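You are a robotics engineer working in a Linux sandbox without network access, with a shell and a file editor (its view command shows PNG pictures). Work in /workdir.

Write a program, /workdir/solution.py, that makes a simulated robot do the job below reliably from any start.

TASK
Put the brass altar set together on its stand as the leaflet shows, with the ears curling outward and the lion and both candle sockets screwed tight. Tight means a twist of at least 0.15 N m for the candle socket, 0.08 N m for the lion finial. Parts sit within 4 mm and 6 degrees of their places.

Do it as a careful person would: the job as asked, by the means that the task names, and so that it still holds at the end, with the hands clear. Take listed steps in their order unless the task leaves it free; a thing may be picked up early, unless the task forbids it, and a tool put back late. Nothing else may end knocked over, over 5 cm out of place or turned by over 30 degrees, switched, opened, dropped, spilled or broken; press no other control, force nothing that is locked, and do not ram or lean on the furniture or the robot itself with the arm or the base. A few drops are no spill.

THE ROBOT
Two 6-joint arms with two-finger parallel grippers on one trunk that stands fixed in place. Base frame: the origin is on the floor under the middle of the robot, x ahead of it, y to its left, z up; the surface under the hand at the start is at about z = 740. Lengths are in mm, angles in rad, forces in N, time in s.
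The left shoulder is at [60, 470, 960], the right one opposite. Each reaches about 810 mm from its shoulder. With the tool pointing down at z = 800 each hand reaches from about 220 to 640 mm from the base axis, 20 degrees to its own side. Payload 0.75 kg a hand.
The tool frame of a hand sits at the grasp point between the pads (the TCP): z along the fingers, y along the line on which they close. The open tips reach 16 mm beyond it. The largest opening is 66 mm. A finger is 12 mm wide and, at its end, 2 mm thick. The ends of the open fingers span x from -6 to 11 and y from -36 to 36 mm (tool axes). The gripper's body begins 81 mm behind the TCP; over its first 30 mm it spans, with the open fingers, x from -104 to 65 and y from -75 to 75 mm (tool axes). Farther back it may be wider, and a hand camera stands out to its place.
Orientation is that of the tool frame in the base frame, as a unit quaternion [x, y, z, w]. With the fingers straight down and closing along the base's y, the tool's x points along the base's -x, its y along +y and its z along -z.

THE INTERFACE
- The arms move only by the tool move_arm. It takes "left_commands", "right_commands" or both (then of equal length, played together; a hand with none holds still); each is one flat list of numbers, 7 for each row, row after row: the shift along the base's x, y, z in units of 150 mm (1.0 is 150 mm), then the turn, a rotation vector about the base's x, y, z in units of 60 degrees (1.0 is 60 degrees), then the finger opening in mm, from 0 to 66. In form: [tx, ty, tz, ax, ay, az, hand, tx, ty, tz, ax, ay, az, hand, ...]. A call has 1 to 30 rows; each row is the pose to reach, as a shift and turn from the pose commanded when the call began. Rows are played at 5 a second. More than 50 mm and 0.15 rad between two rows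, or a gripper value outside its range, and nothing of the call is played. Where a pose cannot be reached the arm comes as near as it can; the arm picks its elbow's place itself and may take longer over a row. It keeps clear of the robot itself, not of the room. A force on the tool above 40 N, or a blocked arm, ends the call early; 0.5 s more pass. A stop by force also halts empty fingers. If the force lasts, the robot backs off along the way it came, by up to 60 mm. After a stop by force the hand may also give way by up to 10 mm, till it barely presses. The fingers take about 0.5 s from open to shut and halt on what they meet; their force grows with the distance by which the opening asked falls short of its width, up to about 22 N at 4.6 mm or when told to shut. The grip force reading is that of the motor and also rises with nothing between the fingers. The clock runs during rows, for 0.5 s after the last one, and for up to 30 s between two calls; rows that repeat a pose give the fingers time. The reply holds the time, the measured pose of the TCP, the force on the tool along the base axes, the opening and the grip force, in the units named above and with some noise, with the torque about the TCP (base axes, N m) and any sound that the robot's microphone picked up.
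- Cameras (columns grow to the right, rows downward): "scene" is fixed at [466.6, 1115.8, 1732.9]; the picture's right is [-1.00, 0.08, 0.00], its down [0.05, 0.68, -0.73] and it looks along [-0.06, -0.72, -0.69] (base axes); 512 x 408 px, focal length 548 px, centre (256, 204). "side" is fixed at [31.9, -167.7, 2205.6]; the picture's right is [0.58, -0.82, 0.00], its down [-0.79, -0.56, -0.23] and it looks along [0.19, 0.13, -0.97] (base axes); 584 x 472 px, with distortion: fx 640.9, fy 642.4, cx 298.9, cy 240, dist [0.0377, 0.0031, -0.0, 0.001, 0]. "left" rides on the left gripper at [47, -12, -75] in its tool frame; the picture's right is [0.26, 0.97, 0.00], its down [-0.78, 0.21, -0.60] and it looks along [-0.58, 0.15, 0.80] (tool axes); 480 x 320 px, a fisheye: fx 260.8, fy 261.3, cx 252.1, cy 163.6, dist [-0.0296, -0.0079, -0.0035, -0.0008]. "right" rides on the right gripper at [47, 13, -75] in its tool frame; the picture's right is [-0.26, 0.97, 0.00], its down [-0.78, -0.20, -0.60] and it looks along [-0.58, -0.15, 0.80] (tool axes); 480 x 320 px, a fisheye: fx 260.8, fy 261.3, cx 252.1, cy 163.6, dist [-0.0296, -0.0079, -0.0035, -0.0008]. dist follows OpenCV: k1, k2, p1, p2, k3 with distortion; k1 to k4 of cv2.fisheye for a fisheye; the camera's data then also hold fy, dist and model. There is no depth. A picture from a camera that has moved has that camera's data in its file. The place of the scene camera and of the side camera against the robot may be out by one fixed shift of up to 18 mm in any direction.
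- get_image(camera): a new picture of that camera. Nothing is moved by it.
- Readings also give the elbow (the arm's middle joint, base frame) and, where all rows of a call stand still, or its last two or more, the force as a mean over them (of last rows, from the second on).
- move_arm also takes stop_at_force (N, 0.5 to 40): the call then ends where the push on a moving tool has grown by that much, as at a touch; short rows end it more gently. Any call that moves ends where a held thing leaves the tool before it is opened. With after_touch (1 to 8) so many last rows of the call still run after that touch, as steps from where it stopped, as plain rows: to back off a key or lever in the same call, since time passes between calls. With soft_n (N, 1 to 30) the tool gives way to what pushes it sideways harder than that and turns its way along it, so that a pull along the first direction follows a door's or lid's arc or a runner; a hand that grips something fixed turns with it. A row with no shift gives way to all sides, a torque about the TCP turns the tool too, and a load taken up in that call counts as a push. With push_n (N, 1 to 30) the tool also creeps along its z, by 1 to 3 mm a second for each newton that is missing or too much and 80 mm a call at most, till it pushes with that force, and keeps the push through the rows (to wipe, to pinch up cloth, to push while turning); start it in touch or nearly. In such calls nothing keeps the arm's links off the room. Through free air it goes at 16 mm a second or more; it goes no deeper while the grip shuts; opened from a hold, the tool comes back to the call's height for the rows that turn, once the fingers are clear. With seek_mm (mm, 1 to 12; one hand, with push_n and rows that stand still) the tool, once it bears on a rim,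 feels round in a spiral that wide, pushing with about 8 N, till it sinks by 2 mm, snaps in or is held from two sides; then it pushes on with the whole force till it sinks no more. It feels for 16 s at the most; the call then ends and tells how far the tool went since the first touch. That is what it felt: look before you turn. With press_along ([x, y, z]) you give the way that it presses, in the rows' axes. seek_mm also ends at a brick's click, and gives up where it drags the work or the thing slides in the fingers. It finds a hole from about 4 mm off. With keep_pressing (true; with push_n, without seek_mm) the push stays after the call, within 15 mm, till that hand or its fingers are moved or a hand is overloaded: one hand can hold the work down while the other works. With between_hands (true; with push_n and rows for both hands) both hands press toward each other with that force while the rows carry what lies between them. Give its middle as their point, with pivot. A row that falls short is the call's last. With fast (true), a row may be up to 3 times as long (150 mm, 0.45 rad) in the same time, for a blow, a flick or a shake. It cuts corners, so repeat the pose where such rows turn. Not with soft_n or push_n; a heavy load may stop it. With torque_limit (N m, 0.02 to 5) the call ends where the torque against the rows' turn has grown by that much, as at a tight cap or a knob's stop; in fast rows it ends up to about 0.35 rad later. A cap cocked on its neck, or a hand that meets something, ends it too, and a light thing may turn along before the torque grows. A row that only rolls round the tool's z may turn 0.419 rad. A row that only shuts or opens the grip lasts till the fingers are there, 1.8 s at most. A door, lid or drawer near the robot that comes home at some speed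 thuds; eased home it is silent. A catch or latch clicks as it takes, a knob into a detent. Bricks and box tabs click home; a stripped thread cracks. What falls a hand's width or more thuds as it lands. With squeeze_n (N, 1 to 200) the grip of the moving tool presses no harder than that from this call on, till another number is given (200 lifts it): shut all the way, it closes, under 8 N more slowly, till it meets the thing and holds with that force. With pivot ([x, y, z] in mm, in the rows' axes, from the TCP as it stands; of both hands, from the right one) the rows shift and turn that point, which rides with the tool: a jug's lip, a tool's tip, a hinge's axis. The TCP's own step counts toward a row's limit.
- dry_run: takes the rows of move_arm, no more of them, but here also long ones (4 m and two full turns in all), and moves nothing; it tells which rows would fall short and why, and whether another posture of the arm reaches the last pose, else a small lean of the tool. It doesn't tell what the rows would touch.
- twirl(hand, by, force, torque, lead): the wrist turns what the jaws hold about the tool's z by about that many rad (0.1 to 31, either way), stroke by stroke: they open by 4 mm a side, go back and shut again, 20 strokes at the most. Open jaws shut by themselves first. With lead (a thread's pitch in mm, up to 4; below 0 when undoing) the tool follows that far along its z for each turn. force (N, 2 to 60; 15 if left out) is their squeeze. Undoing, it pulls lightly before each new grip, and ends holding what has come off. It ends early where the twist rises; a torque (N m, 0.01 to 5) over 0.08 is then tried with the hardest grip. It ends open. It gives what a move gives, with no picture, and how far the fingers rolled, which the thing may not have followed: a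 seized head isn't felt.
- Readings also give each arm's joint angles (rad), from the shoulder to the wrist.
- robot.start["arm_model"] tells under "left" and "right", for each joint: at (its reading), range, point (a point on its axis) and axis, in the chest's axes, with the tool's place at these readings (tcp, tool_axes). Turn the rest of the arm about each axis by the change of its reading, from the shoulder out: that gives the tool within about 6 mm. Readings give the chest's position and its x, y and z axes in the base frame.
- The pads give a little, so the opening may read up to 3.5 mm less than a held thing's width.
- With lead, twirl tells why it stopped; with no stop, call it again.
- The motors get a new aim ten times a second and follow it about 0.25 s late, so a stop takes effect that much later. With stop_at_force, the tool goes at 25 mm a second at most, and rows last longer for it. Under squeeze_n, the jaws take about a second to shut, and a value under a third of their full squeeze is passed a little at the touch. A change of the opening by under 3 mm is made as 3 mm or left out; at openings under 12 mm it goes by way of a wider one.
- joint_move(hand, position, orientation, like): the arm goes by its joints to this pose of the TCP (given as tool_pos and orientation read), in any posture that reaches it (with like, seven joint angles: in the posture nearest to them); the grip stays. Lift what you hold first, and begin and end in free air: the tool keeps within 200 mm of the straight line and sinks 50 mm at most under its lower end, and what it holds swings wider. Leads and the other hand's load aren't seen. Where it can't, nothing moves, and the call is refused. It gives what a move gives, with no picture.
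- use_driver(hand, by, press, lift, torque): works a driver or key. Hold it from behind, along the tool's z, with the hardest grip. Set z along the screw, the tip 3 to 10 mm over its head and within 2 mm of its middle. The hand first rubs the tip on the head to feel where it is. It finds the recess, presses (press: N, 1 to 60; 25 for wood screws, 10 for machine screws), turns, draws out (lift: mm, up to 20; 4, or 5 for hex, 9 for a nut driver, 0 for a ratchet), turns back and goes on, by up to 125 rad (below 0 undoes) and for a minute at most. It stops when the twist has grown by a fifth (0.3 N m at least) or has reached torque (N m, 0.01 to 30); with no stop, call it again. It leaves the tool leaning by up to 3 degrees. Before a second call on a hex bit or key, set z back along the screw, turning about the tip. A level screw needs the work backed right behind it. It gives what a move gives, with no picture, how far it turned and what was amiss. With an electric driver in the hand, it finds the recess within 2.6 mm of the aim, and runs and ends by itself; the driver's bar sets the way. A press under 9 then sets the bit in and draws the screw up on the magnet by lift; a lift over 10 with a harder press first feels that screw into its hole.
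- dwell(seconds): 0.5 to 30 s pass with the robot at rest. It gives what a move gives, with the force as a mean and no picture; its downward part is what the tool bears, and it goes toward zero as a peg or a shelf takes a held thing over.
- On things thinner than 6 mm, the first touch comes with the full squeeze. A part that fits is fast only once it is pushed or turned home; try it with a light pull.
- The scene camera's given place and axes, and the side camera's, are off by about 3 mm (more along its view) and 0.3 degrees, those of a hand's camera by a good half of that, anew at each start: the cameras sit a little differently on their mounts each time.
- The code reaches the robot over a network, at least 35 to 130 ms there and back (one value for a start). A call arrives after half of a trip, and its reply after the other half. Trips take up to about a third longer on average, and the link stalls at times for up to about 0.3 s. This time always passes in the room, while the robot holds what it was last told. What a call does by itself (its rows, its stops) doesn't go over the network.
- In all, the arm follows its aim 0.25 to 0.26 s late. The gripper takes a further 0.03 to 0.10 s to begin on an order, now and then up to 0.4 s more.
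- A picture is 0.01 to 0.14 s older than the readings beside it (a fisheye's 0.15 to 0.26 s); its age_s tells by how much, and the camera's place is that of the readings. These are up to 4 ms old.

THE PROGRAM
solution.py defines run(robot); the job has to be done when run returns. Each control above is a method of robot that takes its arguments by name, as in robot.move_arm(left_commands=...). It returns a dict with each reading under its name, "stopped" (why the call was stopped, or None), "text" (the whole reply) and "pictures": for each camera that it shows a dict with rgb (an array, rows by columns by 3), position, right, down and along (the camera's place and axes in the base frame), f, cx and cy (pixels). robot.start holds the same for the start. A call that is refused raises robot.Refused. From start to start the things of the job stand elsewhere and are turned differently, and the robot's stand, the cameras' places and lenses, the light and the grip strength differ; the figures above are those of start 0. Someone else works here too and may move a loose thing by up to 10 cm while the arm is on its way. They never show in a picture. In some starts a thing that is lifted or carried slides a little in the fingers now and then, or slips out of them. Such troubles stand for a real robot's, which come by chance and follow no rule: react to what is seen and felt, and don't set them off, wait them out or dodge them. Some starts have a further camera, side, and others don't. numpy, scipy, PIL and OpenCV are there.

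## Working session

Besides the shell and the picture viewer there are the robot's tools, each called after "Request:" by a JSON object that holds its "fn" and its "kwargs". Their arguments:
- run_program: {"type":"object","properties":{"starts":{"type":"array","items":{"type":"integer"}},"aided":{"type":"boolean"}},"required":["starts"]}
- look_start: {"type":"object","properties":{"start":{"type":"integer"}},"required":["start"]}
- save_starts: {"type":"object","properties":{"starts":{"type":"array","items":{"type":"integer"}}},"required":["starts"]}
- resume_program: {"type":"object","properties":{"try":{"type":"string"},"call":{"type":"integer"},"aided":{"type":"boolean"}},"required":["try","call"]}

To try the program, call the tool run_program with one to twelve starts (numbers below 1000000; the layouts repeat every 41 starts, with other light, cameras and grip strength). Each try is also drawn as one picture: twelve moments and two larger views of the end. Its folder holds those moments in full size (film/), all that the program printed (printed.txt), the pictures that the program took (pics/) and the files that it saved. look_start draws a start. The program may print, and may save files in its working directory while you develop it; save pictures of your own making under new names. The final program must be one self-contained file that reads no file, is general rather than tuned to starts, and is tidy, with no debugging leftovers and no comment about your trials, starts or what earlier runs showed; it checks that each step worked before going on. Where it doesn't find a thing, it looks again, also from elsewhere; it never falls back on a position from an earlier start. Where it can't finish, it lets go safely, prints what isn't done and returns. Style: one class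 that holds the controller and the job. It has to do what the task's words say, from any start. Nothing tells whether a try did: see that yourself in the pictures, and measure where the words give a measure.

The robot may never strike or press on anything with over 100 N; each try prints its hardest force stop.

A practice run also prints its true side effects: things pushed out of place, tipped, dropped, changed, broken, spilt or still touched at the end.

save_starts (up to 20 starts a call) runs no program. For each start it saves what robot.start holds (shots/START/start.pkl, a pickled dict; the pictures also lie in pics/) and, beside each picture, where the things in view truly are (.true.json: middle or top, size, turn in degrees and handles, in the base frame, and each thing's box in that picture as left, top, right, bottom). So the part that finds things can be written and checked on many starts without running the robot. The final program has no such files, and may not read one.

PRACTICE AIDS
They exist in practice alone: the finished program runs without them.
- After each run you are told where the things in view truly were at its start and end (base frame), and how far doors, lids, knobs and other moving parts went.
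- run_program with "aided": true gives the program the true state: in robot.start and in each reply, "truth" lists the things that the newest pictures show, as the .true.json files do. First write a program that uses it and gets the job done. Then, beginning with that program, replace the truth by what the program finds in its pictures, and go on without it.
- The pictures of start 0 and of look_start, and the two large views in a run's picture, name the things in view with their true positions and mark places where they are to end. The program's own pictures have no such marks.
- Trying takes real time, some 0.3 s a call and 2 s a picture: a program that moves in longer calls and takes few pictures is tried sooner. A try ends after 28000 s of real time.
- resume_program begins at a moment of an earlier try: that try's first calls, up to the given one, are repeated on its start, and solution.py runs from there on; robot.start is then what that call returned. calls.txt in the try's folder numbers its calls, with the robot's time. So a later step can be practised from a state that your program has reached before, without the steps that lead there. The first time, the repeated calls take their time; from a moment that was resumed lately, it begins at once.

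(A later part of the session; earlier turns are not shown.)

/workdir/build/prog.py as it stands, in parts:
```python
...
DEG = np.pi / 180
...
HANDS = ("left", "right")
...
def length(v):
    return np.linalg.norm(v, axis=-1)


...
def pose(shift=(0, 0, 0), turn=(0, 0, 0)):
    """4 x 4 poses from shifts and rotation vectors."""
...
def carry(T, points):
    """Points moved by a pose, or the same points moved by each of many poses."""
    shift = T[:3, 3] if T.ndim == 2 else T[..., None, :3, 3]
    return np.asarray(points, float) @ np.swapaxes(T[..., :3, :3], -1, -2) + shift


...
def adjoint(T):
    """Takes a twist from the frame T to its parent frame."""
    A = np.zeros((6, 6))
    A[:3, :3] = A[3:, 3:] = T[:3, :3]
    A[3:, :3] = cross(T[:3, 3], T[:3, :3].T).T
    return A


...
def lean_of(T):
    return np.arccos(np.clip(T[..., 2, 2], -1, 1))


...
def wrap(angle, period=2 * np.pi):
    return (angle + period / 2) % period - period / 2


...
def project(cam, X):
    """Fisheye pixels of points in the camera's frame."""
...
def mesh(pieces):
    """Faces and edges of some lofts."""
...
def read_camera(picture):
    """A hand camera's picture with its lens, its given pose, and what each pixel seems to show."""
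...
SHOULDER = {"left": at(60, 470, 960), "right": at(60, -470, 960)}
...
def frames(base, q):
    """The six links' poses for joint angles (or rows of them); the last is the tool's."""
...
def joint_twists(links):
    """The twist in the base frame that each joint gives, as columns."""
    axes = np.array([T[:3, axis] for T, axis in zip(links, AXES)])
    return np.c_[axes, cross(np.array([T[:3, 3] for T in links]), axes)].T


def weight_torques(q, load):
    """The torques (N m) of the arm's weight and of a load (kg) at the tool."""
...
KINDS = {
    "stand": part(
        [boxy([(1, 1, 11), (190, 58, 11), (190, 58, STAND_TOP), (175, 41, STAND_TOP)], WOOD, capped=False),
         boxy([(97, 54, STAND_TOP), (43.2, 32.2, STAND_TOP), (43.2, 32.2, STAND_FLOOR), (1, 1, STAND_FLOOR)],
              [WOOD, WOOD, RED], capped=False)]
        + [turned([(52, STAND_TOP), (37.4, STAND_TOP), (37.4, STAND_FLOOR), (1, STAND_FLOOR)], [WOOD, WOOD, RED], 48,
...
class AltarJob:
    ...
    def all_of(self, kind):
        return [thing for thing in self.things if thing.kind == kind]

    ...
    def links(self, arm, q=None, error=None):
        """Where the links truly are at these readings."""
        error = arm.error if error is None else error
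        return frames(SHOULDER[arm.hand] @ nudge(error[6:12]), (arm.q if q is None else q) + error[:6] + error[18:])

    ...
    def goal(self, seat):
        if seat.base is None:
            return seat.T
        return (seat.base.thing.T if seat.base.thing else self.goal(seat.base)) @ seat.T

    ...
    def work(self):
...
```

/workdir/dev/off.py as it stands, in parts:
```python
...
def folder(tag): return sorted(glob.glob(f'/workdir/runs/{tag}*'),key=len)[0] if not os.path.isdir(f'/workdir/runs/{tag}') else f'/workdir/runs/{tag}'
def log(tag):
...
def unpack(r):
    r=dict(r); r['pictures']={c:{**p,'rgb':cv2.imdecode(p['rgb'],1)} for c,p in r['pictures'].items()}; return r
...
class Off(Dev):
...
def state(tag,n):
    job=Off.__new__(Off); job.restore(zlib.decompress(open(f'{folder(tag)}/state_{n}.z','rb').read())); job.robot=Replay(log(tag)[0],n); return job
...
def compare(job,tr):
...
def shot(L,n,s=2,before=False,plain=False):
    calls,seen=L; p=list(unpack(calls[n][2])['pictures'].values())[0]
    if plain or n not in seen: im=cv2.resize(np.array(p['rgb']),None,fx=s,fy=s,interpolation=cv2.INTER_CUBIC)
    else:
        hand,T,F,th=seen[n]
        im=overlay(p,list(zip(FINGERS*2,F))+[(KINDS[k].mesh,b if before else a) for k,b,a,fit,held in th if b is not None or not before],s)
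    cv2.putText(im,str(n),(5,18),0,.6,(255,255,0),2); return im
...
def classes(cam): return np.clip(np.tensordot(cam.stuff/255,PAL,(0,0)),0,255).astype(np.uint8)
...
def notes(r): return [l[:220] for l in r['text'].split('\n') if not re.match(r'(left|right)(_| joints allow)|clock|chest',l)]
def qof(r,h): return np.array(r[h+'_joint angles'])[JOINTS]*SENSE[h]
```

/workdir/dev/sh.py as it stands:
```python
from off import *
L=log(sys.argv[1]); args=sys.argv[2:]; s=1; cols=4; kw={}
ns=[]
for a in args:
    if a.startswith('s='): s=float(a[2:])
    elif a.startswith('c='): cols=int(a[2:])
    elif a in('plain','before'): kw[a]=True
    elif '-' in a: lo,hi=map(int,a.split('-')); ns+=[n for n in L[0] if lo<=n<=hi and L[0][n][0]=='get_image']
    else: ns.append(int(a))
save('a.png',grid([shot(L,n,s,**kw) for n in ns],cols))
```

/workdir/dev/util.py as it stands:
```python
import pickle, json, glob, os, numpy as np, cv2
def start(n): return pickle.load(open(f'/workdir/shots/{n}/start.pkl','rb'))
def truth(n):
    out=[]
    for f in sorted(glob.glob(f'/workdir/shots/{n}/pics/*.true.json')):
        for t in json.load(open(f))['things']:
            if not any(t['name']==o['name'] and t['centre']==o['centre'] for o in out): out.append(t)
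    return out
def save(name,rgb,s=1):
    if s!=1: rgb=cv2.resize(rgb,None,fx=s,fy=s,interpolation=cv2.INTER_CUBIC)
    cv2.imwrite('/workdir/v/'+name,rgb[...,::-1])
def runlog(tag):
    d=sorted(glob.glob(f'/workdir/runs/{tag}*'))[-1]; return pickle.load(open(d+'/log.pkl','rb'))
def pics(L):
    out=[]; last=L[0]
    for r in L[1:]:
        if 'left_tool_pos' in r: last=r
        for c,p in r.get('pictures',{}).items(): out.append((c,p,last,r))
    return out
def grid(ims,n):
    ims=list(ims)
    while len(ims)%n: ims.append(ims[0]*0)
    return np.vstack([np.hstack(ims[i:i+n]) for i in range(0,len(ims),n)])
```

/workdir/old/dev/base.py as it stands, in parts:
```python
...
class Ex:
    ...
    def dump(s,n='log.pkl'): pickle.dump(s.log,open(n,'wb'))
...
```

View /workdir/v/a.png

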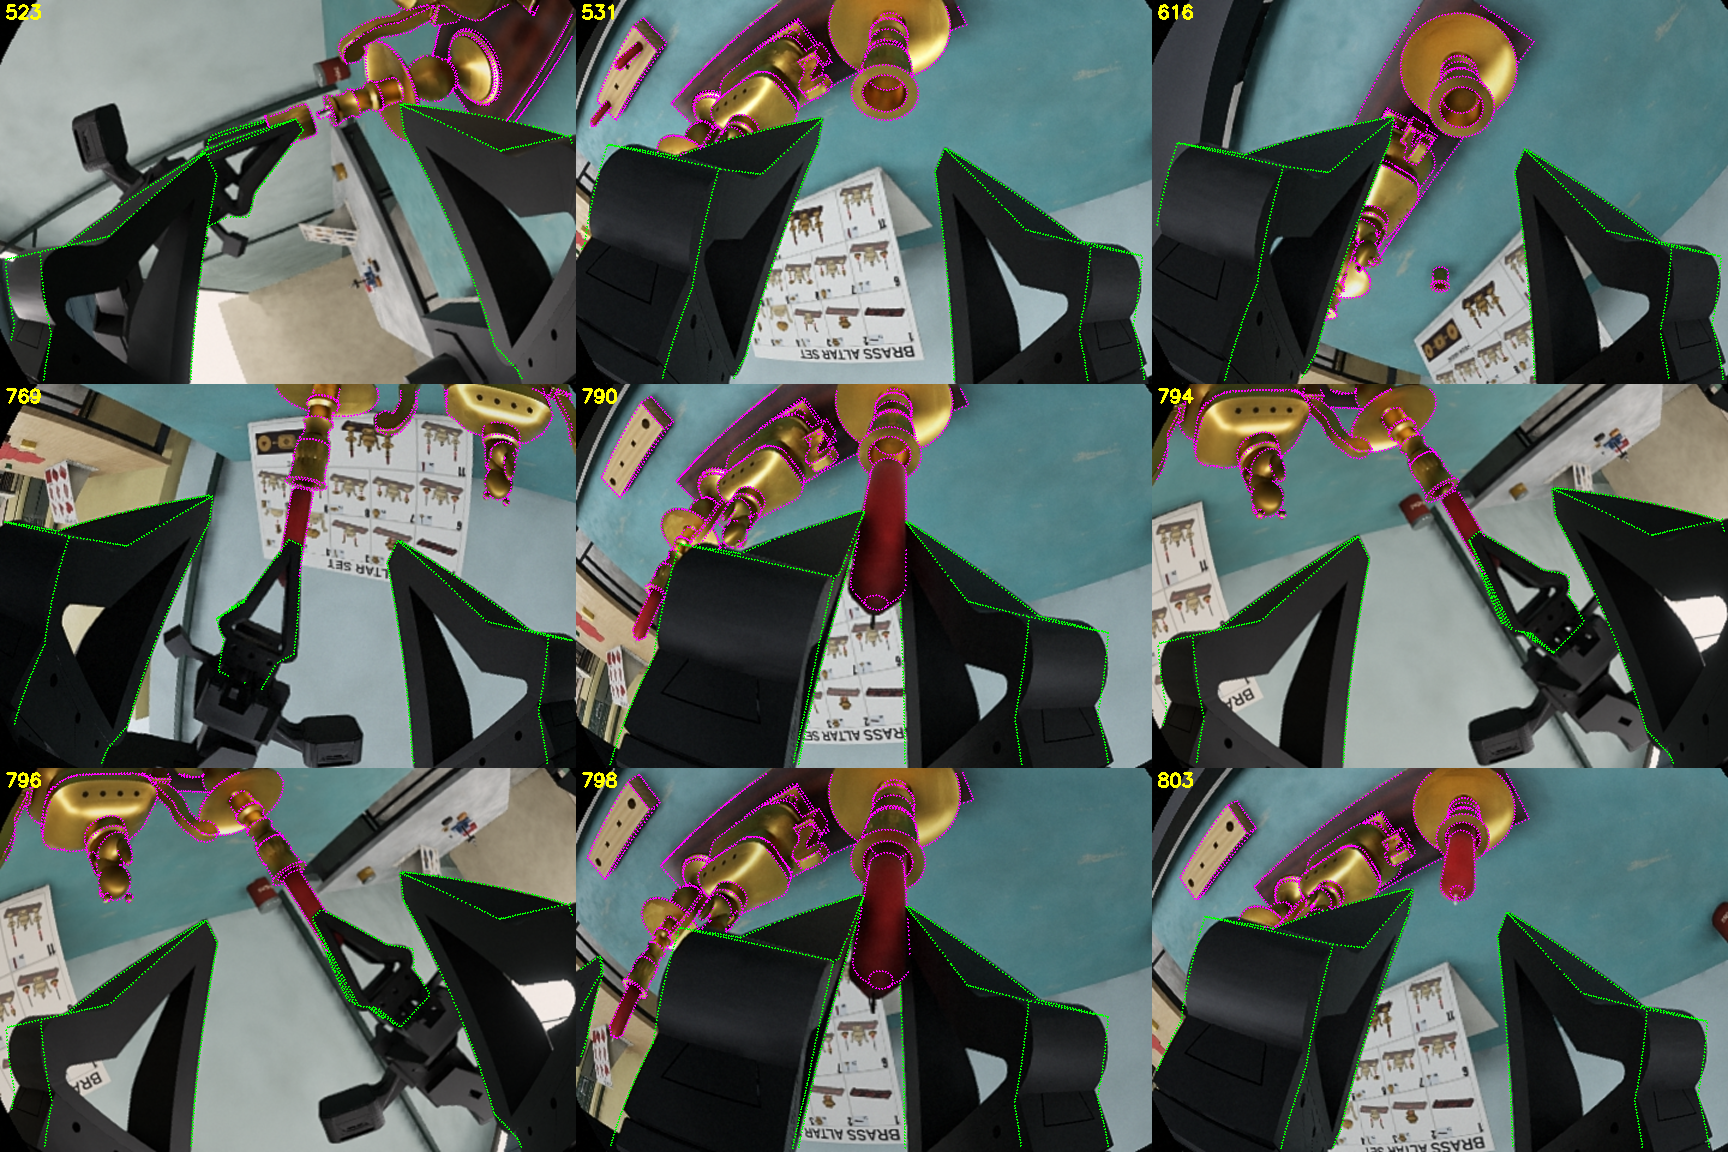

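```bash
cd /workdir/dev && export OMP_NUM_THREADS=1 && python - <<'E'
from off import *
L=log('021_start3'); M=log('021_start0'); K=log('021_start7')
ims=[shot(L,208,1.2,True),shot(L,242,1.2,True),shot(M,174,1.2,True),shot(K,201,1.2,True)]+[shot(L,208,1.2,plain=True),shot(L,242,1.2,plain=True),shot(M,174,1.2,plain=True),shot(K,201,1.2,plain=True)]
def crop(im,LL,n,kind,w=80):
    hand,T,F,th=LL[1][n]; p=list(unpack(LL[0][n][2])['pictures'].values())[0]; cam=read_camera(p)
    X=[a for k,b,a,fit,held in th if k==kind][0]; u,v=project(cam,carry(X,KINDS[kind].mesh.middle)).astype(int)
    out=[]
    for im in (shot(LL,n,3,True),shot(LL,n,3,plain=True),cv2.resize(classes(cam),None,fx=3,fy=3)):
        im=cv2.copyMakeBorder(im,3*w,3*w,3*w,3*w,0); out.append(im[3*v+w:3*v+5*w,3*u:3*u+6*w])
    return out
save('a.png',grid(crop(0,L,208,'lid')+crop(0,L,242,'lid')+crop(0,M,174,'lid')+crop(0,K,201,'lid'),3))
for tag,ns in (('021_start4',(111,588)),('021_start7',(50,51,227))):
    c=log(tag)[0]
    for n in ns:
        k=c[n][1]; h=[x for x in k if 'commands' in x][0].split('_')[0]
        print(tag,n,h,len(k[h+'_commands'])//7,'rows; q before',qof(c[n-1][2],h)/DEG,'after',qof(c[n][2],h)/DEG,'F',c[n][2][h+'_ft_force'],c[n][2][h+'_tool_pos'])
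        print([l[:600] for l in c[n][2]['text'].split('\n') if 'reach' in l or 'stopped' in l])
for tag,n in (('021_start0',193),('021_start2',158),('021_start3',261),('021_start4',159),('021_start6',183),('021_start7',215)):
    job=state(tag,n); t=job.all_of('lion')[0]
    d=[t.T[:2,3]-SHOULDER[h][:2,3] for h in HANDS]
    print(tag,t.T[:3,3],'top dir',t.T[:3,2],'nose',t.T[:3,0],'dist',[round(length(x)) for x in d],'rel',[round(wrap(np.arctan2(t.T[1,2],t.T[0,2])-np.arctan2(x[1],x[0]))/DEG) for x in d], 'seat',job.goal(job.seats[4])[:3,3])
E
```

```text
Traceback (most recent call last):
  File "<stdin>", line 16, in <module>
  File "/workdir/dev/off.py", line 70, in qof
    def qof(r,h): return np.array(r[h+'_joint angles'])[JOINTS]*SENSE[h]
                                  ~^^^^^^^^^^^^^^^^^^^
KeyError: 'left_joint angles'
```

View /workdir/v/a.png

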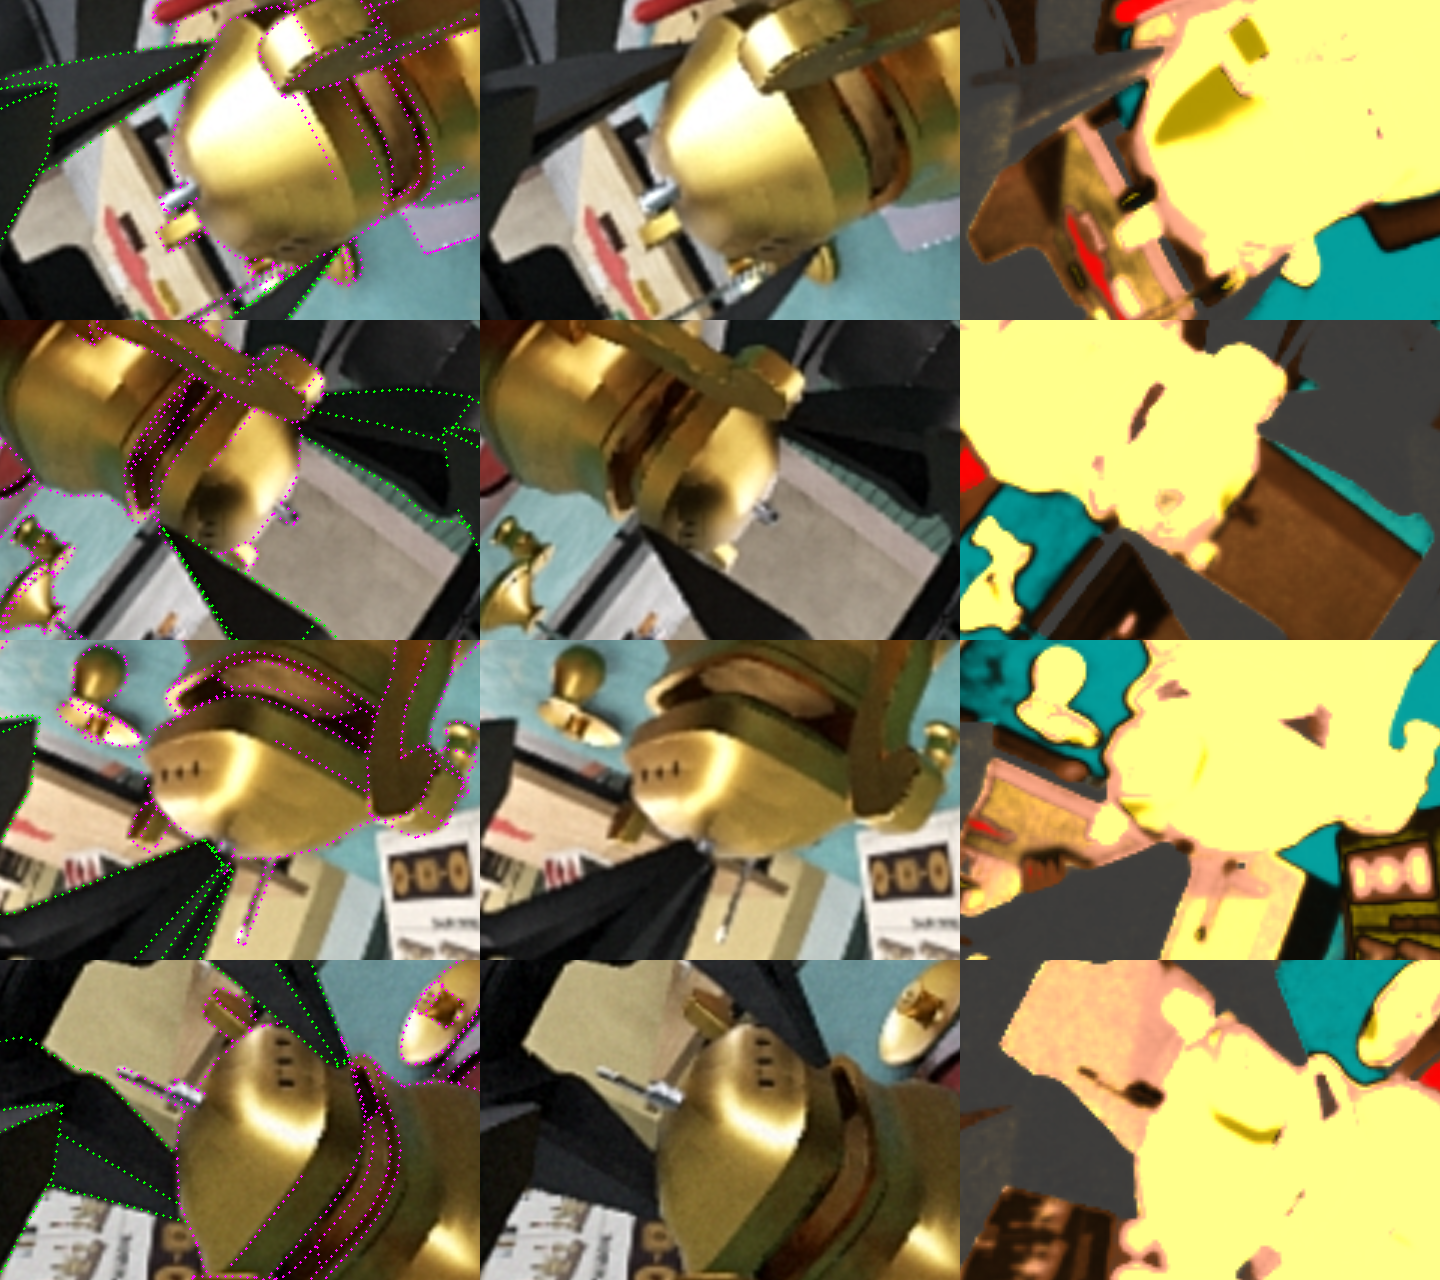

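```bash
cd /workdir/dev && export OMP_NUM_THREADS=1 && python - <<'E'
from off import *
for tag,ns in (('021_start4',(111,588)),('021_start7',(50,51,227))):
    c=log(tag)[0]
    for n in ns:
        k=c[n][1]; h=[x for x in k if 'commands' in x][0].split('_')[0]
        m=max(i for i in range(n) if i in c and h+'_joint angles' in c[i][2])
        print(tag,n,h,len(k[h+'_commands'])//7,'rows; q before',qof(c[m][2],h)/DEG,'after',qof(c[n][2],h)/DEG,'F',c[m][2][h+'_ft_force'],c[n][2][h+'_ft_force'],c[m][2][h+'_tool_pos'],c[n][2][h+'_tool_pos'])
        print([l[:700] for l in c[n][2]['text'].split('\n') if 'reach' in l or 'stopped' in l])
for tag,n in (('021_start0',193),('021_start2',158),('021_start3',261),('021_start4',159),('021_start6',183),('021_start7',215)):
    job=state(tag,n); t=job.all_of('lion')[0]
    d=[t.T[:2,3]-SHOULDER[h][:2,3] for h in HANDS]
    print(tag,t.T[:3,3],'top dir',t.T[:3,2],'nose',t.T[:3,0],'dist',[round(length(x)) for x in d],'rel',[round(wrap(np.arctan2(t.T[1,2],t.T[0,2])-np.arctan2(x[1],x[0]))/DEG) for x in d], 'seat',job.goal(job.seats[4])[:3,3])
E
grep -h "shifted" ../runs/021_*/printed.txt | grep -v " lid " | cut -c1-110; sed -n 1,12p ../runs/021_start7/printed.txt | cut -c1-150
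```

```text
021_start4 111 left 30 rows; q before [ 10.6  -48.47 118.49  -0.4  100.1    0.52] after [  3.9  -61.99 117.23   2.18 105.42  -0.11] F [0.8, 0.5, 0.5] [1.2, 0.2, -2.3] [189.4, 492.9, 1109.5] [135.3, 482.4, 1136.4]
["left hand out of reach, approached as far as the arm can: row 3 (row 3: the arm can't take that pose from this posture; short by 17.0 mm and 0.052 rad)"]
021_start4 588 left 13 rows; q before [-88.69  29.28  74.48  -8.08  88.12  26.59] after [-115.22   22.8    92.99   27.27   76.2    14.09] F [1.2, -4.4, 0.6] [-2.7, -5.6, -0.6] [41.9, 20.0, 927.0] [-33.8, 62.1, 907.2]
["left hand out of reach, approached as far as the arm can: row 9 (row 9: the arm would meet the robot's body; short by 14.0 mm and 0.122 rad)"]
021_start7 50 left 30 rows; q before [-34.78  55.18  52.08  41.08  52.43 -72.19] after [-35.18  54.6   53.23  40.62  54.89 -72.31] F [11.4, -8.5, -15.9] [0.5, 0.0, -2.4] [651.1, 185.9, 842.9] [641.7, 190.5, 840.9]
['stopped in row 4 (left hand): the force on the tool passed its limit at 40 N (the readings are from after the stop); the commanded pose is now the measured one']
021_start7 51 left 30 rows; q before [-35.18  54.6   53.23  40.62  54.89 -72.31] after [-35.29  52.83  55.81  40.68  59.42 -72.99] F [0.5, 0.0, -2.4] [1.0, -0.7, -1.9] [641.7, 190.5, 840.9] [626.2, 207.3, 842.1]
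['stopped in row 6 (left hand): the force on the tool passed its limit at 40 N (the readings are from after the stop); the commanded pose is now the measured one']
021_start7 227 left 19 rows; q before [-36.33  42.4   38.27 -52.6  103.42 -39.82] after [-37.99  50.42  28.82 -58.73 125.19 -66.  ] F [1.6, -1.2, -3.0] [2.7, -1.9, 0.7] [384.4, 40.6, 1065.8] [342.1, 73.0, 1056.4]
['left hand out of reach, approached as far as the arm can: row 9 (row 9: joint 5 at its end (1 is at the shoulder); short by 14.0 mm and 0.07 rad)']
021_start0 [272.57  43.62 754.68] top dir [-0.54 -0.83 -0.13] nose [ 0.83 -0.55  0.05] dist [476, 556] rel [-60, 169] seat [393.6   99.89 894.64]
021_start2 [438.43 315.75 754.5 ] top dir [-0.35  0.93 -0.14] nose [-0.94 -0.35 -0.02] dist [409, 872] rel [133, 46] seat [409.89  84.56 895.08]
021_start3 [479.12 186.75 755.21] top dir [ 0.98  0.13 -0.14] nose [-0.13  0.99 -0.01] dist [506, 779] rel [42, -50] seat [391.04 123.74 895.1 ]
021_start4 [291.83 125.95 755.19] top dir [-0.36 -0.93 -0.13] nose [ 0.93 -0.36  0.01] dist [415, 639] rel [-55, -180] seat [400.17  12.29 894.39]
021_start6 [274.14  26.73 755.38] top dir [-0.83 -0.54 -0.13] nose [ 0.54 -0.84  0.01] dist [492, 541] rel [-83, 146] seat [442.61 139.86 894.29]
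021_start7 [543.07  57.17 755.22] top dir [ 0.28  0.95 -0.14] nose [-0.96  0.28 -0.03] dist [635, 715] rel [114, 26] seat [412.49  43.11 894.76]
[50] shifted burner 0.34 0.72 [ 0.36 -0.12 -0.04 -0.07  0.34  5.95]
[100] shifted ear 0.6 0.73 [ 0.   -0.    3.78  0.45 -4.08  0.  ]
[183] shifted lion 0.38 0.48 [ 0.86 -1.13 -1.72  0.44  0.38 -0.81]
[642] shifted socket 0.05 0.43 [ 0.   -0.    0.    5.79  1.29 -0.  ]
[645] shifted socket 0.02 0.67 [-0.   -0.   -0.   -5.88 -1.62  0.  ]
[790] shifted candle 0.36 0.54 [ 0.33 -2.63  2.94  0.91  0.15  0.79]
[798] shifted candle 0.23 0.38 [ -0.69 -10.    -1.31   1.56   0.28  -0.77]
[859] shifted candle 0.41 0.6 [ 0.48 -0.13 -0.08 -1.82  0.65  5.66]
[881] shifted candle 0.44 0.56 [-0.76 -4.37 -2.35  0.1   0.07  1.08]
[912] shifted candle 0.43 0.53 [ 0.66 -2.95  0.49 -0.22  0.28  1.98]
[925] shifted candle 0.33 0.48 [-0.47 -6.68  0.41 -0.75  0.51  1.26]
[79] shifted ear 0.58 0.7 [ 0.8  -5.28  0.72 -2.24  0.53  2.41]
[87] shifted ear 0.57 0.72 [-1.14 -3.78  1.14 -1.18 -0.05  1.17]
[106] shifted ear 0.57 0.68 [-0.08 -6.2   0.43 -2.34  0.75  2.84]
[108] shifted ear 0.24 0.56 [-2.38  5.95 -1.01  2.49 -0.45 -4.13]
[129] shifted ear 0.5 0.68 [-1.94  3.78 -2.58 -2.96 -0.42  6.27]
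[136] shifted ear 0.16 0.4 [ 2.13 -2.55  3.79  0.96 -0.53 -6.3 ]
[142] shifted ear 0.39 0.49 [ 0.44 -1.44  2.71 -0.06 -0.37  2.96]
[144] shifted ear 0.38 0.53 [-0.13  1.66  1.37 -0.64 -0.47 -4.03]
[146] shifted ear 0.24 0.5 [-1.75  3.13 -1.48 -2.14 -0.58  9.57]
[160] shifted ear 0.36 0.53 [ 0.   -0.    3.28 -2.85  3.98 -0.  ]
[164] shifted ear 0.59 0.79 [-0.88 -0.76  0.22 -7.5  -0.48  6.46]
[98] shifted ear 0.66 0.81 [ 0.    0.   -3.4   0.21 -0.54  0.  ]
[76] shifted ear 0.67 0.84 [-2.28 -7.   -1.42  0.45  0.15  1.32]
[94] shifted ear 0.17 0.32 [ 0.43 -4.96  0.06  4.34 -0.23 -2.39]
[98] shifted ear 0.36 0.58 [-1.22 12.09  0.7   0.71  0.56  3.98]
[100] shifted ear 0.08 0.43 [ 0.   -8.41  2.94 -2.74  0.76 -2.25]
[104] shifted ear 0.23 0.35 [ 2.3  -1.54  1.05 -0.49  0.86 -2.29]
[106] shifted ear 0.02 0.37 [-1.54 -0.58 -4.39  1.    0.15 -1.77]
[108] shifted ear 0.49 0.63 [-0.22 -6.99 -2.86 -6.06  0.01  1.06]
[133] shifted ear 0.44 0.69 [ 0.53  1.33  2.78 -1.87  0.88  7.72]
== 38 t=63 cpu=18 burner
[38] leg burner left cost 0.85 pitch 45.0 width 56 
[41] near burner 0.87 moved [-0.01  0.03 -0.18 -0.18  0.71  0.04]
[44] at 0.44 off [ 0.2  -0.07  0.28  1.25  0.16  1.84]
[47] gap 55.8 of 56 moved [-3.98 -0.01 -2.14]
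[49] held 0.49 in hand [-0.32  0.11  0.45 -0.28 -0.48 -2.57] gap 55.8
[50] stopped: stopped in row 4 (left hand): the force on the tool passed its limit at 40 N (the readings
Trying again: the left arm was stopped on its way.
== 50 t=102 cpu=19 burner
[50] leg burner left cost 0.26 pitch 45.0 width 56 
[51] stopped: stopped in row 6 (left hand): the force on the tool passed its limit at 40 N (the readings
Trying again: the left arm was stopped on its way.
```

```bash
cd /workdir/dev && export OMP_NUM_THREADS=1 && cp ../build/prog.py ../old/prog021.py && cp -r ../src ../old/src4 && mkdir -p /workdir/snap && cat > snap.py <<'E'
"""Replays a run with the code that made it and keeps the state before each follow()."""
from off import *
import io, contextlib
tag=sys.argv[1]; first=min(int(f.split('_')[-1][:-2]) for f in glob.glob(folder(tag)+'/state_*.z'))
job=state(tag,first); out=open(f'/workdir/snap/{tag}.pkl','wb'); old=Off.follow
def follow(s,cams,thing,reach):
    forms=[t.form for t in s.things]
    for t in s.things: t.form=None
    d={k:v for k,v in vars(s).items() if k not in('robot','room','bare')}
    lite=[Rec(call=c.call,arm=c.arm,stances=c.stances) for c in cams]
    pickle.dump((s.robot.count,zlib.compress(pickle.dumps((d,lite,thing,reach)),1)),out)
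    for t,f in zip(s.things,forms): t.form=f
    old(s,cams,thing,reach)
Off.follow=follow
with contextlib.redirect_stdout(io.StringIO()):
    try: job.work()
    except Exception as e: print(repr(e),file=sys.stderr)
print(tag,job.robot.count)
E
(for s in 0 2 6; do python snap.py 021_start$s; done) & (for s in 3 4 7; do python snap.py 021_start$s; done); wait; ls -la ../snap; python sh.py 021_start7 41 44 49 s=1.3 c=3; python - <<'E'
from off import *
job=state('021_start4',639)
for t in job.all_of('sleeve'): print(t.lost,t.T[:3,3],lean_of(t.T)/DEG,t.seat is not None)
job=state('021_start4',38)
print([(t.kind) for t in job.things if t.lost])
for s in (0,2,3,4,6,7): job=state(f'021_start{s}',38); print(s,compare(job,truth(s)))
E
```

```text
021_start0 194
021_start3 262
021_start4 640
021_start7 228
021_start2 1098
021_start6 184
total 141748
drwxr-xr-x  2 agent agent     4096 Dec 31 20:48 .
drwxr-xr-x 12 agent agent     4096 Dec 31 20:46 ..
-rw-r--r--  1 agent agent 11100763 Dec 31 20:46 021_start0.pkl
-rw-r--r--  1 agent agent 64935589 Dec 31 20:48 021_start2.pkl
-rw-r--r--  1 agent agent 15960905 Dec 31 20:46 021_start3.pkl
-rw-r--r--  1 agent agent 28897769 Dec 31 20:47 021_start4.pkl
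-rw-r--r--  1 agent agent 10688627 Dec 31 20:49 021_start6.pkl
-rw-r--r--  1 agent agent 13545324 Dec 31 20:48 021_start7.pkl
False [ 386.93 -124.22  878.75] 0.22815296459171855 True
False [390.89 269.9  752.5 ] 89.99999999999999 False
['sleeve']
0 shift [-10.2   8.3] dyaw 0.60  bur:4.4 ear:4.2 ear:4.4 lid:3.8 foo:2.2 foo:5.0 bal:5.1 bal:7.4 cat:3.2 cat:7.1 sle:3.6 sle:4.6 soc:2.7 soc:170.8 can:3.2 can:5.8
2 shift [-2.8  3.5] dyaw -0.08  bur:1.3 ear:1.4 ear:1.4 lid:0.9 foo:0.8 foo:1.3 bal:0.5 bal:0.9 cat:0.6 cat:1.3 sle:0.2 sle:1.5 soc:435.1 soc:0.1 can:0.8 can:1.3
3 shift [-0.1  1.7] dyaw -0.39  bur:0.6 ear:0.7 ear:1.0 lid:0.6 foo:1.1 foo:0.2 bal:0.7 bal:0.4 cat:1.1 cat:1.0 sle:0.9 sle:0.7 soc:321.5 soc:0.9 can:0.1 can:0.5
4 shift [-0.5  3.1] dyaw 0.41  bur:2.6 ear:1.0 ear:1.1 lid:1.4 foo:1.7 foo:1.6 bal:1.7 bal:2.7 cat:1.6 cat:2.5 sle:1.7 sleeve:LOST soc:1.6 soc:348.3 can:1.5 can:1.6
6 shift [-2.2  1.5] dyaw -0.25  bur:1.6 ear:1.7 ear:1.3 lid:1.9 foo:1.1 foo:0.8 bal:1.0 bal:2.0 cat:1.2 cat:1.8 sle:1.0 sle:0.9 soc:1.1 soc:270.7 can:0.8 can:2.0
7 shift [-3.   0.1] dyaw 0.10  bur:1.2 ear:1.0 ear:1.0 lid:0.7 foo:0.6 foo:0.9 bal:1.2 bal:1.2 cat:0.5 cat:0.8 sle:0.5 sle:0.5 soc:441.0 soc:1.9 can:0.3 can:0.5
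```

View /workdir/v/a.png

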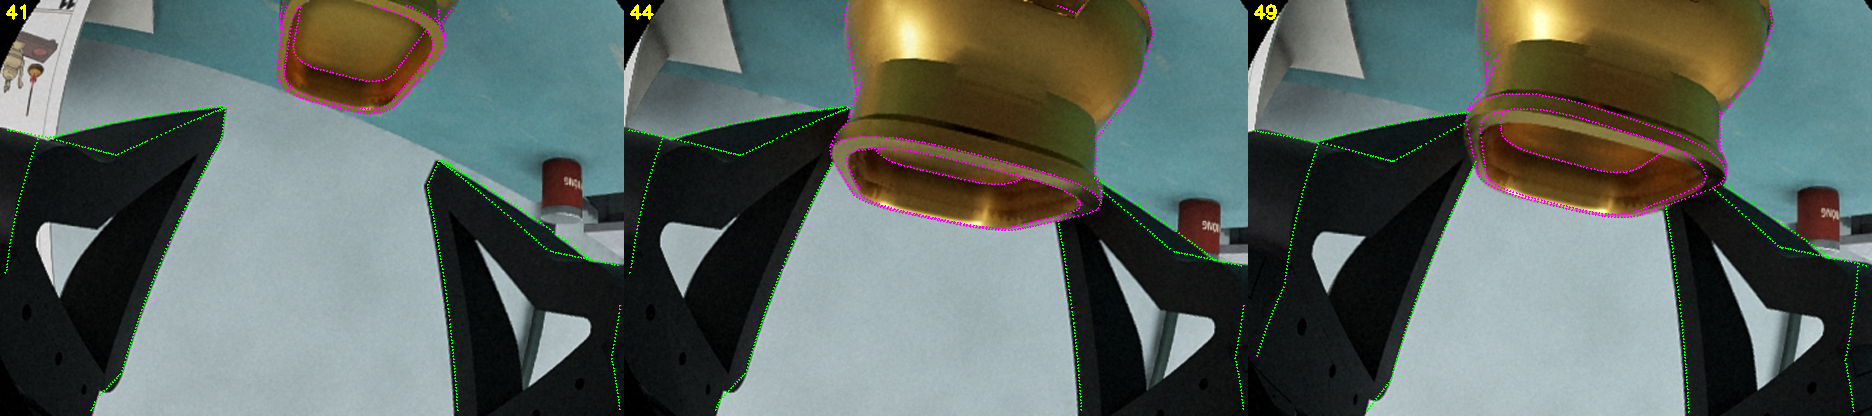

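```bash
cd /workdir/dev && export OMP_NUM_THREADS=1 && python - <<'E'
from off import *
c=log('021_start7')[0]
for n in range(44,62):
    name,k,r=c[n]
    if name!='move_arm' or 'left_commands' not in k: continue
    rows=np.array(k['left_commands']).reshape(-1,7)
    print(n,len(rows),'shift',rows[-1,:3]*150,'turn',rows[-1,3:6]*60,'pos',r['left_tool_pos'],'q',(qof(r,'left')/DEG).round(1),'F',r['left_ft_force'],'M',r['left_torque'],r['left_finger_gap'],[l[:80] for l in notes(r)][:2])
c=log('021_start2')[0]
for n in range(44,52):
    name,k,r=c[n]
    if name!='move_arm' or 'left_commands' not in k: continue
    rows=np.array(k['left_commands']).reshape(-1,7)
    print(n,len(rows),'shift',rows[-1,:3]*150,'turn',rows[-1,3:6]*60,'pos',r['left_tool_pos'],'q',(qof(r,'left')/DEG).round(1),'F',r['left_ft_force'],'M',r['left_torque'],r['left_finger_gap'])
E
ls ../runs/021_start7/film | head -30
```

```text
45 3 shift [-2.26 -5.51  8.68] turn [-0.49 -0.27 -0.37] pos [656.2, 186.5, 834.6] q [-34.6  55.9  53.2  43.5  49.6 -76.2] F [0.2, 0.5, -1.0] M [0.0, -0.06, -0.07] 66.0 []
46 3 shift [-1.65 -1.99 -4.42] turn [ 0.31  0.34 -0.33] pos [655.6, 184.2, 834.6] q [-34.7  55.9  53.2  43.5  49.4 -76.2] F [0.9, 0.1, 1.4] M [0.05, 0.02, 0.0] 66.0 []
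47 3 shift [0. 0. 0.] turn [0. 0. 0.] pos [657.0, 184.6, 838.8] q [-34.7  55.6  53.2  43.9  49.4 -76.2] F [-3.9, 3.9, 2.1] M [0.3, -0.17, -0.08] 55.8 []
48 8 shift [ 3.87 -1.52 66.99] turn [-1.2  -2.76 -0.61] pos [651.1, 185.9, 842.9] q [-34.8  55.2  52.1  41.1  52.4 -72.2] F [11.4, -8.5, -15.9] M [-0.05, -0.11, -0.03] 55.8 []
50 30 shift [-218.98  -98.33   35.78] turn [  2.28  16.36 -85.54] pos [641.7, 190.5, 840.9] q [-35.2  54.6  53.2  40.6  54.9 -72.3] F [0.5, 0.0, -2.4] M [0.07, -0.01, 0.06] 55.8 ['stops so far: 1, the hardest at 40 N', 'stopped in row 4 (left hand): the force on the tool passed its limit at 40 N (th']
51 30 shift [-209.71 -106.83   77.65] turn [ -4.58  15.73 -86.78] pos [626.2, 207.3, 842.1] q [-35.3  52.8  55.8  40.7  59.4 -73. ] F [1.0, -0.7, -1.9] M [0.11, 0.0, 0.05] 55.8 ['stops so far: 2, the hardest at 40 N', 'stopped in row 6 (left hand): the force on the tool passed its limit at 40 N (th']
52 30 shift [-198.18 -154.25  104.64] turn [  -8.77   -0.96 -103.92] pos [431.9, 55.5, 928.8] q [-37.9  26.7  87.2 -43.7  45.7  68.3] F [8.3, -5.2, -7.7] M [0.05, 0.09, -0.08] 55.8 ['stops so far: 2, the hardest at 40 N']
53 11 shift [-23.78  -5.47 -75.01] turn [-2.1  -0.86 -5.73] pos [409.9, 49.2, 877.8] q [-38.7  29.8  95.4 -60.3  39.4  92.2] F [0.3, 0.7, 0.1] M [-0.03, -0.14, -0.07] 55.8 ['stops so far: 2, the hardest at 40 N']
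55 6 shift [10.51 -9.16 16.7 ] turn [-0.18 -0.02 -0.26] pos [414.7, 43.1, 884.7] q [-38.7  30.8  91.5 -56.3  42.2  86.9] F [-5.5, 5.2, -4.6] M [-0.04, -0.05, 0.01] 55.8 ['stops so far: 2, the hardest at 40 N']
56 4 shift [-2.57  6.86 15.52] turn [-0.54 -1.41  0.18] pos [412.7, 46.4, 888.7] q [-38.7  29.7  92.3 -55.6  42.1  86.9] F [6.0, -5.1, -9.0] M [0.02, 0.08, -0.1] 55.8 ['stops so far: 2, the hardest at 40 N']
61 9 shift [ -4.12  -0.19 -31.36] turn [3.1  2.17 0.24] pos [411.4, 48.4, 875.6] q [-39.1  30.6  92.7 -54.   40.9  84.8] F [0.3, 0.6, -3.3] M [-0.02, -0.09, 0.03] 55.8 ['stops so far: 2, the hardest at 40 N']
44 3 shift [0.73 1.99 4.82] turn [-0.17 -0.61 -0.05] pos [508.4, 476.7, 839.0] q [-1.9 27.7 94.6  7.5 57.3 30.5] F [5.2, 0.3, -1.5] M [0.05, 0.06, 0.05] 66.0
45 4 shift [6.62 1.19 9.77] turn [-0.13 -1.43  0.3 ] pos [509.7, 475.8, 841.6] q [-1.9 27.5 94.3  7.2 57.6 30.8] F [-1.3, 0.5, -3.0] M [0.05, -0.09, 0.04] 66.0
46 3 shift [0. 0. 0.] turn [0. 0. 0.] pos [510.0, 476.3, 842.7] q [-1.9 27.5 94.2  7.2 57.6 30.6] F [-0.9, 0.6, 0.4] M [-0.01, -0.04, -0.02] 55.5
47 8 shift [ 1.61 -1.42 42.45] turn [ 0.19 -1.11  0.33] pos [509.6, 476.4, 874.2] q [-1.9 24.6 92.3  7.  62.6 31. ] F [-1.0, 0.8, -10.0] M [0.06, -0.08, -0.04] 55.5
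49 28 shift [-110.1  -405.71    2.42] turn [  1.61   2.41 -56.83] pos [406.9, 77.4, 888.5] q [-50.9  38.2  65.8   6.3  76.1  39.9] F [-6.7, 8.5, -6.9] M [0.01, -0.05, 0.0] 56.1
51 4 shift [0.41 5.66 5.52] turn [-0.39 -1.    0.12] pos [406.5, 80.5, 880.4] q [-50.9  38.   67.7   6.9  74.3  39.9] F [6.8, -8.4, -8.1] M [0.06, -0.04, -0.05] 56.1
00_0s.png
01_29s.png
02_47s.png
03_90s.png
04_110s.png
05_140s.png
06_172s.png
07_216s.png
08_260s.png
09_325s.png
10_383s.png
11_454s.png
```

View /workdir/runs/021_start7/film.png

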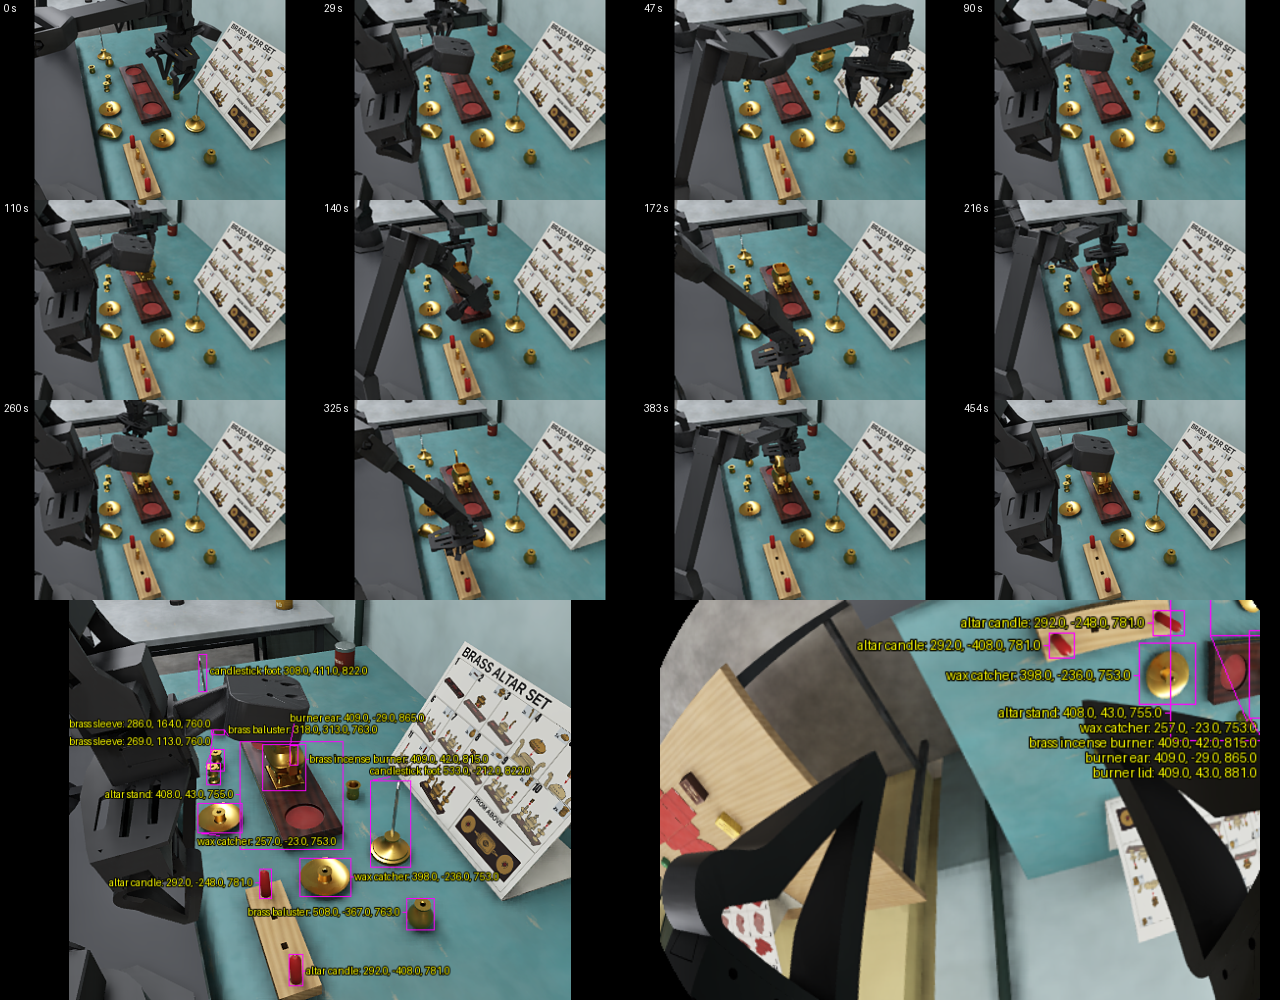

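```bash
cd /workdir/dev && export OMP_NUM_THREADS=1 && python - <<'E'
from off import *
rows=[]
for tag in [f'021_start{s}' for s in (0,2,3,4,6,7)]:
    c=log(tag)[0]
    for n,(name,k,r) in c.items():
        if name!='move_arm': continue
        h=[x for x in k if 'commands' in x][0].split('_')[0]
        q=qof(r,h); links=frames(SHOULDER[h],q); J=adjoint(pose(-links[-1][:3,3]))@joint_twists(links)
        w=np.r_[r[h+'_torque'],np.array(r[h+'_ft_force'])/1000]
        g=weight_torques(q,0); ext=J.T@w
        rows.append((int(tag[-1]),n,g[1],ext[1],g[1]+ext[1],g[2],ext[2],g[2]+ext[2],g[4],ext[4],g[4]+ext[4],length(links[-1][:2,3]-SHOULDER[h][:2,3]),r[h+'_finger_gap']))
rows=np.array(rows)
for col in (4,7,10):
    print(rows[np.argsort(-abs(rows[:,col]))[:9]].round(1))
E
```

```text
[[  7.   48.    9.1   8.5  17.6   3.6   2.3   6.    0.2  -2.   -1.9 656.   55.8]
 [  4.   50.    8.2   5.3  13.5   3.5   2.8   6.4   0.2   0.1   0.3 567.6  55.7]
 [  3.   47.    7.8   5.2  12.9   3.4   2.6   6.    0.1  -0.2  -0.2 517.7  55.4]
 [  2.  320.    9.    3.9  12.9   3.7   2.7   6.4   0.2   0.8   1.1 629.4   5.1]
 [  3.  212.    9.3   3.2  12.5   3.5   1.6   5.1   0.1   0.1   0.2 658.5  56.2]
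 [  2.   49.    7.9   4.4  12.3   3.4   4.9   8.4   0.1   2.1   2.2 523.9  56.1]
 [  6.  165.    9.    3.3  12.3   3.7   0.6   4.3   0.2  -0.9  -0.7 698.3   4.6]
 [  2.   52.    7.9   4.1  12.    3.4   2.6   6.    0.1   0.3   0.4 522.8  56.1]
 [  6.   52.    7.6   4.3  11.9   3.3   3.    6.3   0.1   0.4   0.5 504.   55.5]]
[[  2.   49.    7.9   4.4  12.3   3.4   4.9   8.4   0.1   2.1   2.2 523.9  56.1]
 [  6.   49.    7.6   3.3  10.9   3.4   4.2   7.6   0.1   1.9   2.  503.8  55.5]
 [  0.   47.    7.4   3.4  10.9   3.3   4.1   7.4   0.1   1.7   1.7 485.3  55.6]
 [  7.   55.    7.2   3.   10.2   3.3   3.8   7.    0.    1.1   1.1 554.9  55.8]
 [  4.  140.    8.5   1.9  10.4   3.7   3.3   7.    0.3   2.3   2.5 592.4  56.1]
 [  0.  171.    8.8   2.2  11.    3.9   3.1   7.    0.5   1.8   2.3 653.4   5. ]
 [  4.  139.    7.6   1.9   9.5   3.7   3.1   6.9   0.3   2.1   2.3 550.   56.1]
 [  7.   71.    7.3   1.6   8.9   3.2   3.6   6.8   0.    1.4   1.5 553.3  55.8]
 [  6.   64.    9.    1.7  10.7   3.7   3.    6.7   0.3   2.3   2.6 619.9  23.9]]
[[  6.  105.    9.5   1.2  10.7   3.8   2.8   6.6   0.4   2.3   2.7 679.1  23.2]
 [  6.  149.    9.5   2.2  11.6   3.8   2.8   6.6   0.3   2.4   2.7 709.5   4.6]
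 [  0.   92.    8.8   1.6  10.3   3.7   3.    6.7   0.3   2.4   2.7 603.7   7.2]
 [  6.  146.    9.4   2.3  11.7   3.8   2.8   6.5   0.3   2.3   2.6 708.7   4.6]
 [  4.  105.    8.3   1.3   9.6   3.8   2.6   6.4   0.4   2.2   2.6 614.5   7.4]
 [  6.   64.    9.    1.7  10.7   3.7   3.    6.7   0.3   2.3   2.6 619.9  23.9]
 [  6.  145.    8.4   1.5  10.    3.7   2.8   6.6   0.3   2.3   2.6 651.2   4.6]
 [  4.  140.    8.5   1.9  10.4   3.7   3.3   7.    0.3   2.3   2.5 592.4  56.1]
 [  6.  101.    9.1   0.9  10.    3.8   2.6   6.4   0.4   2.1   2.5 661.4  23.2]]
```

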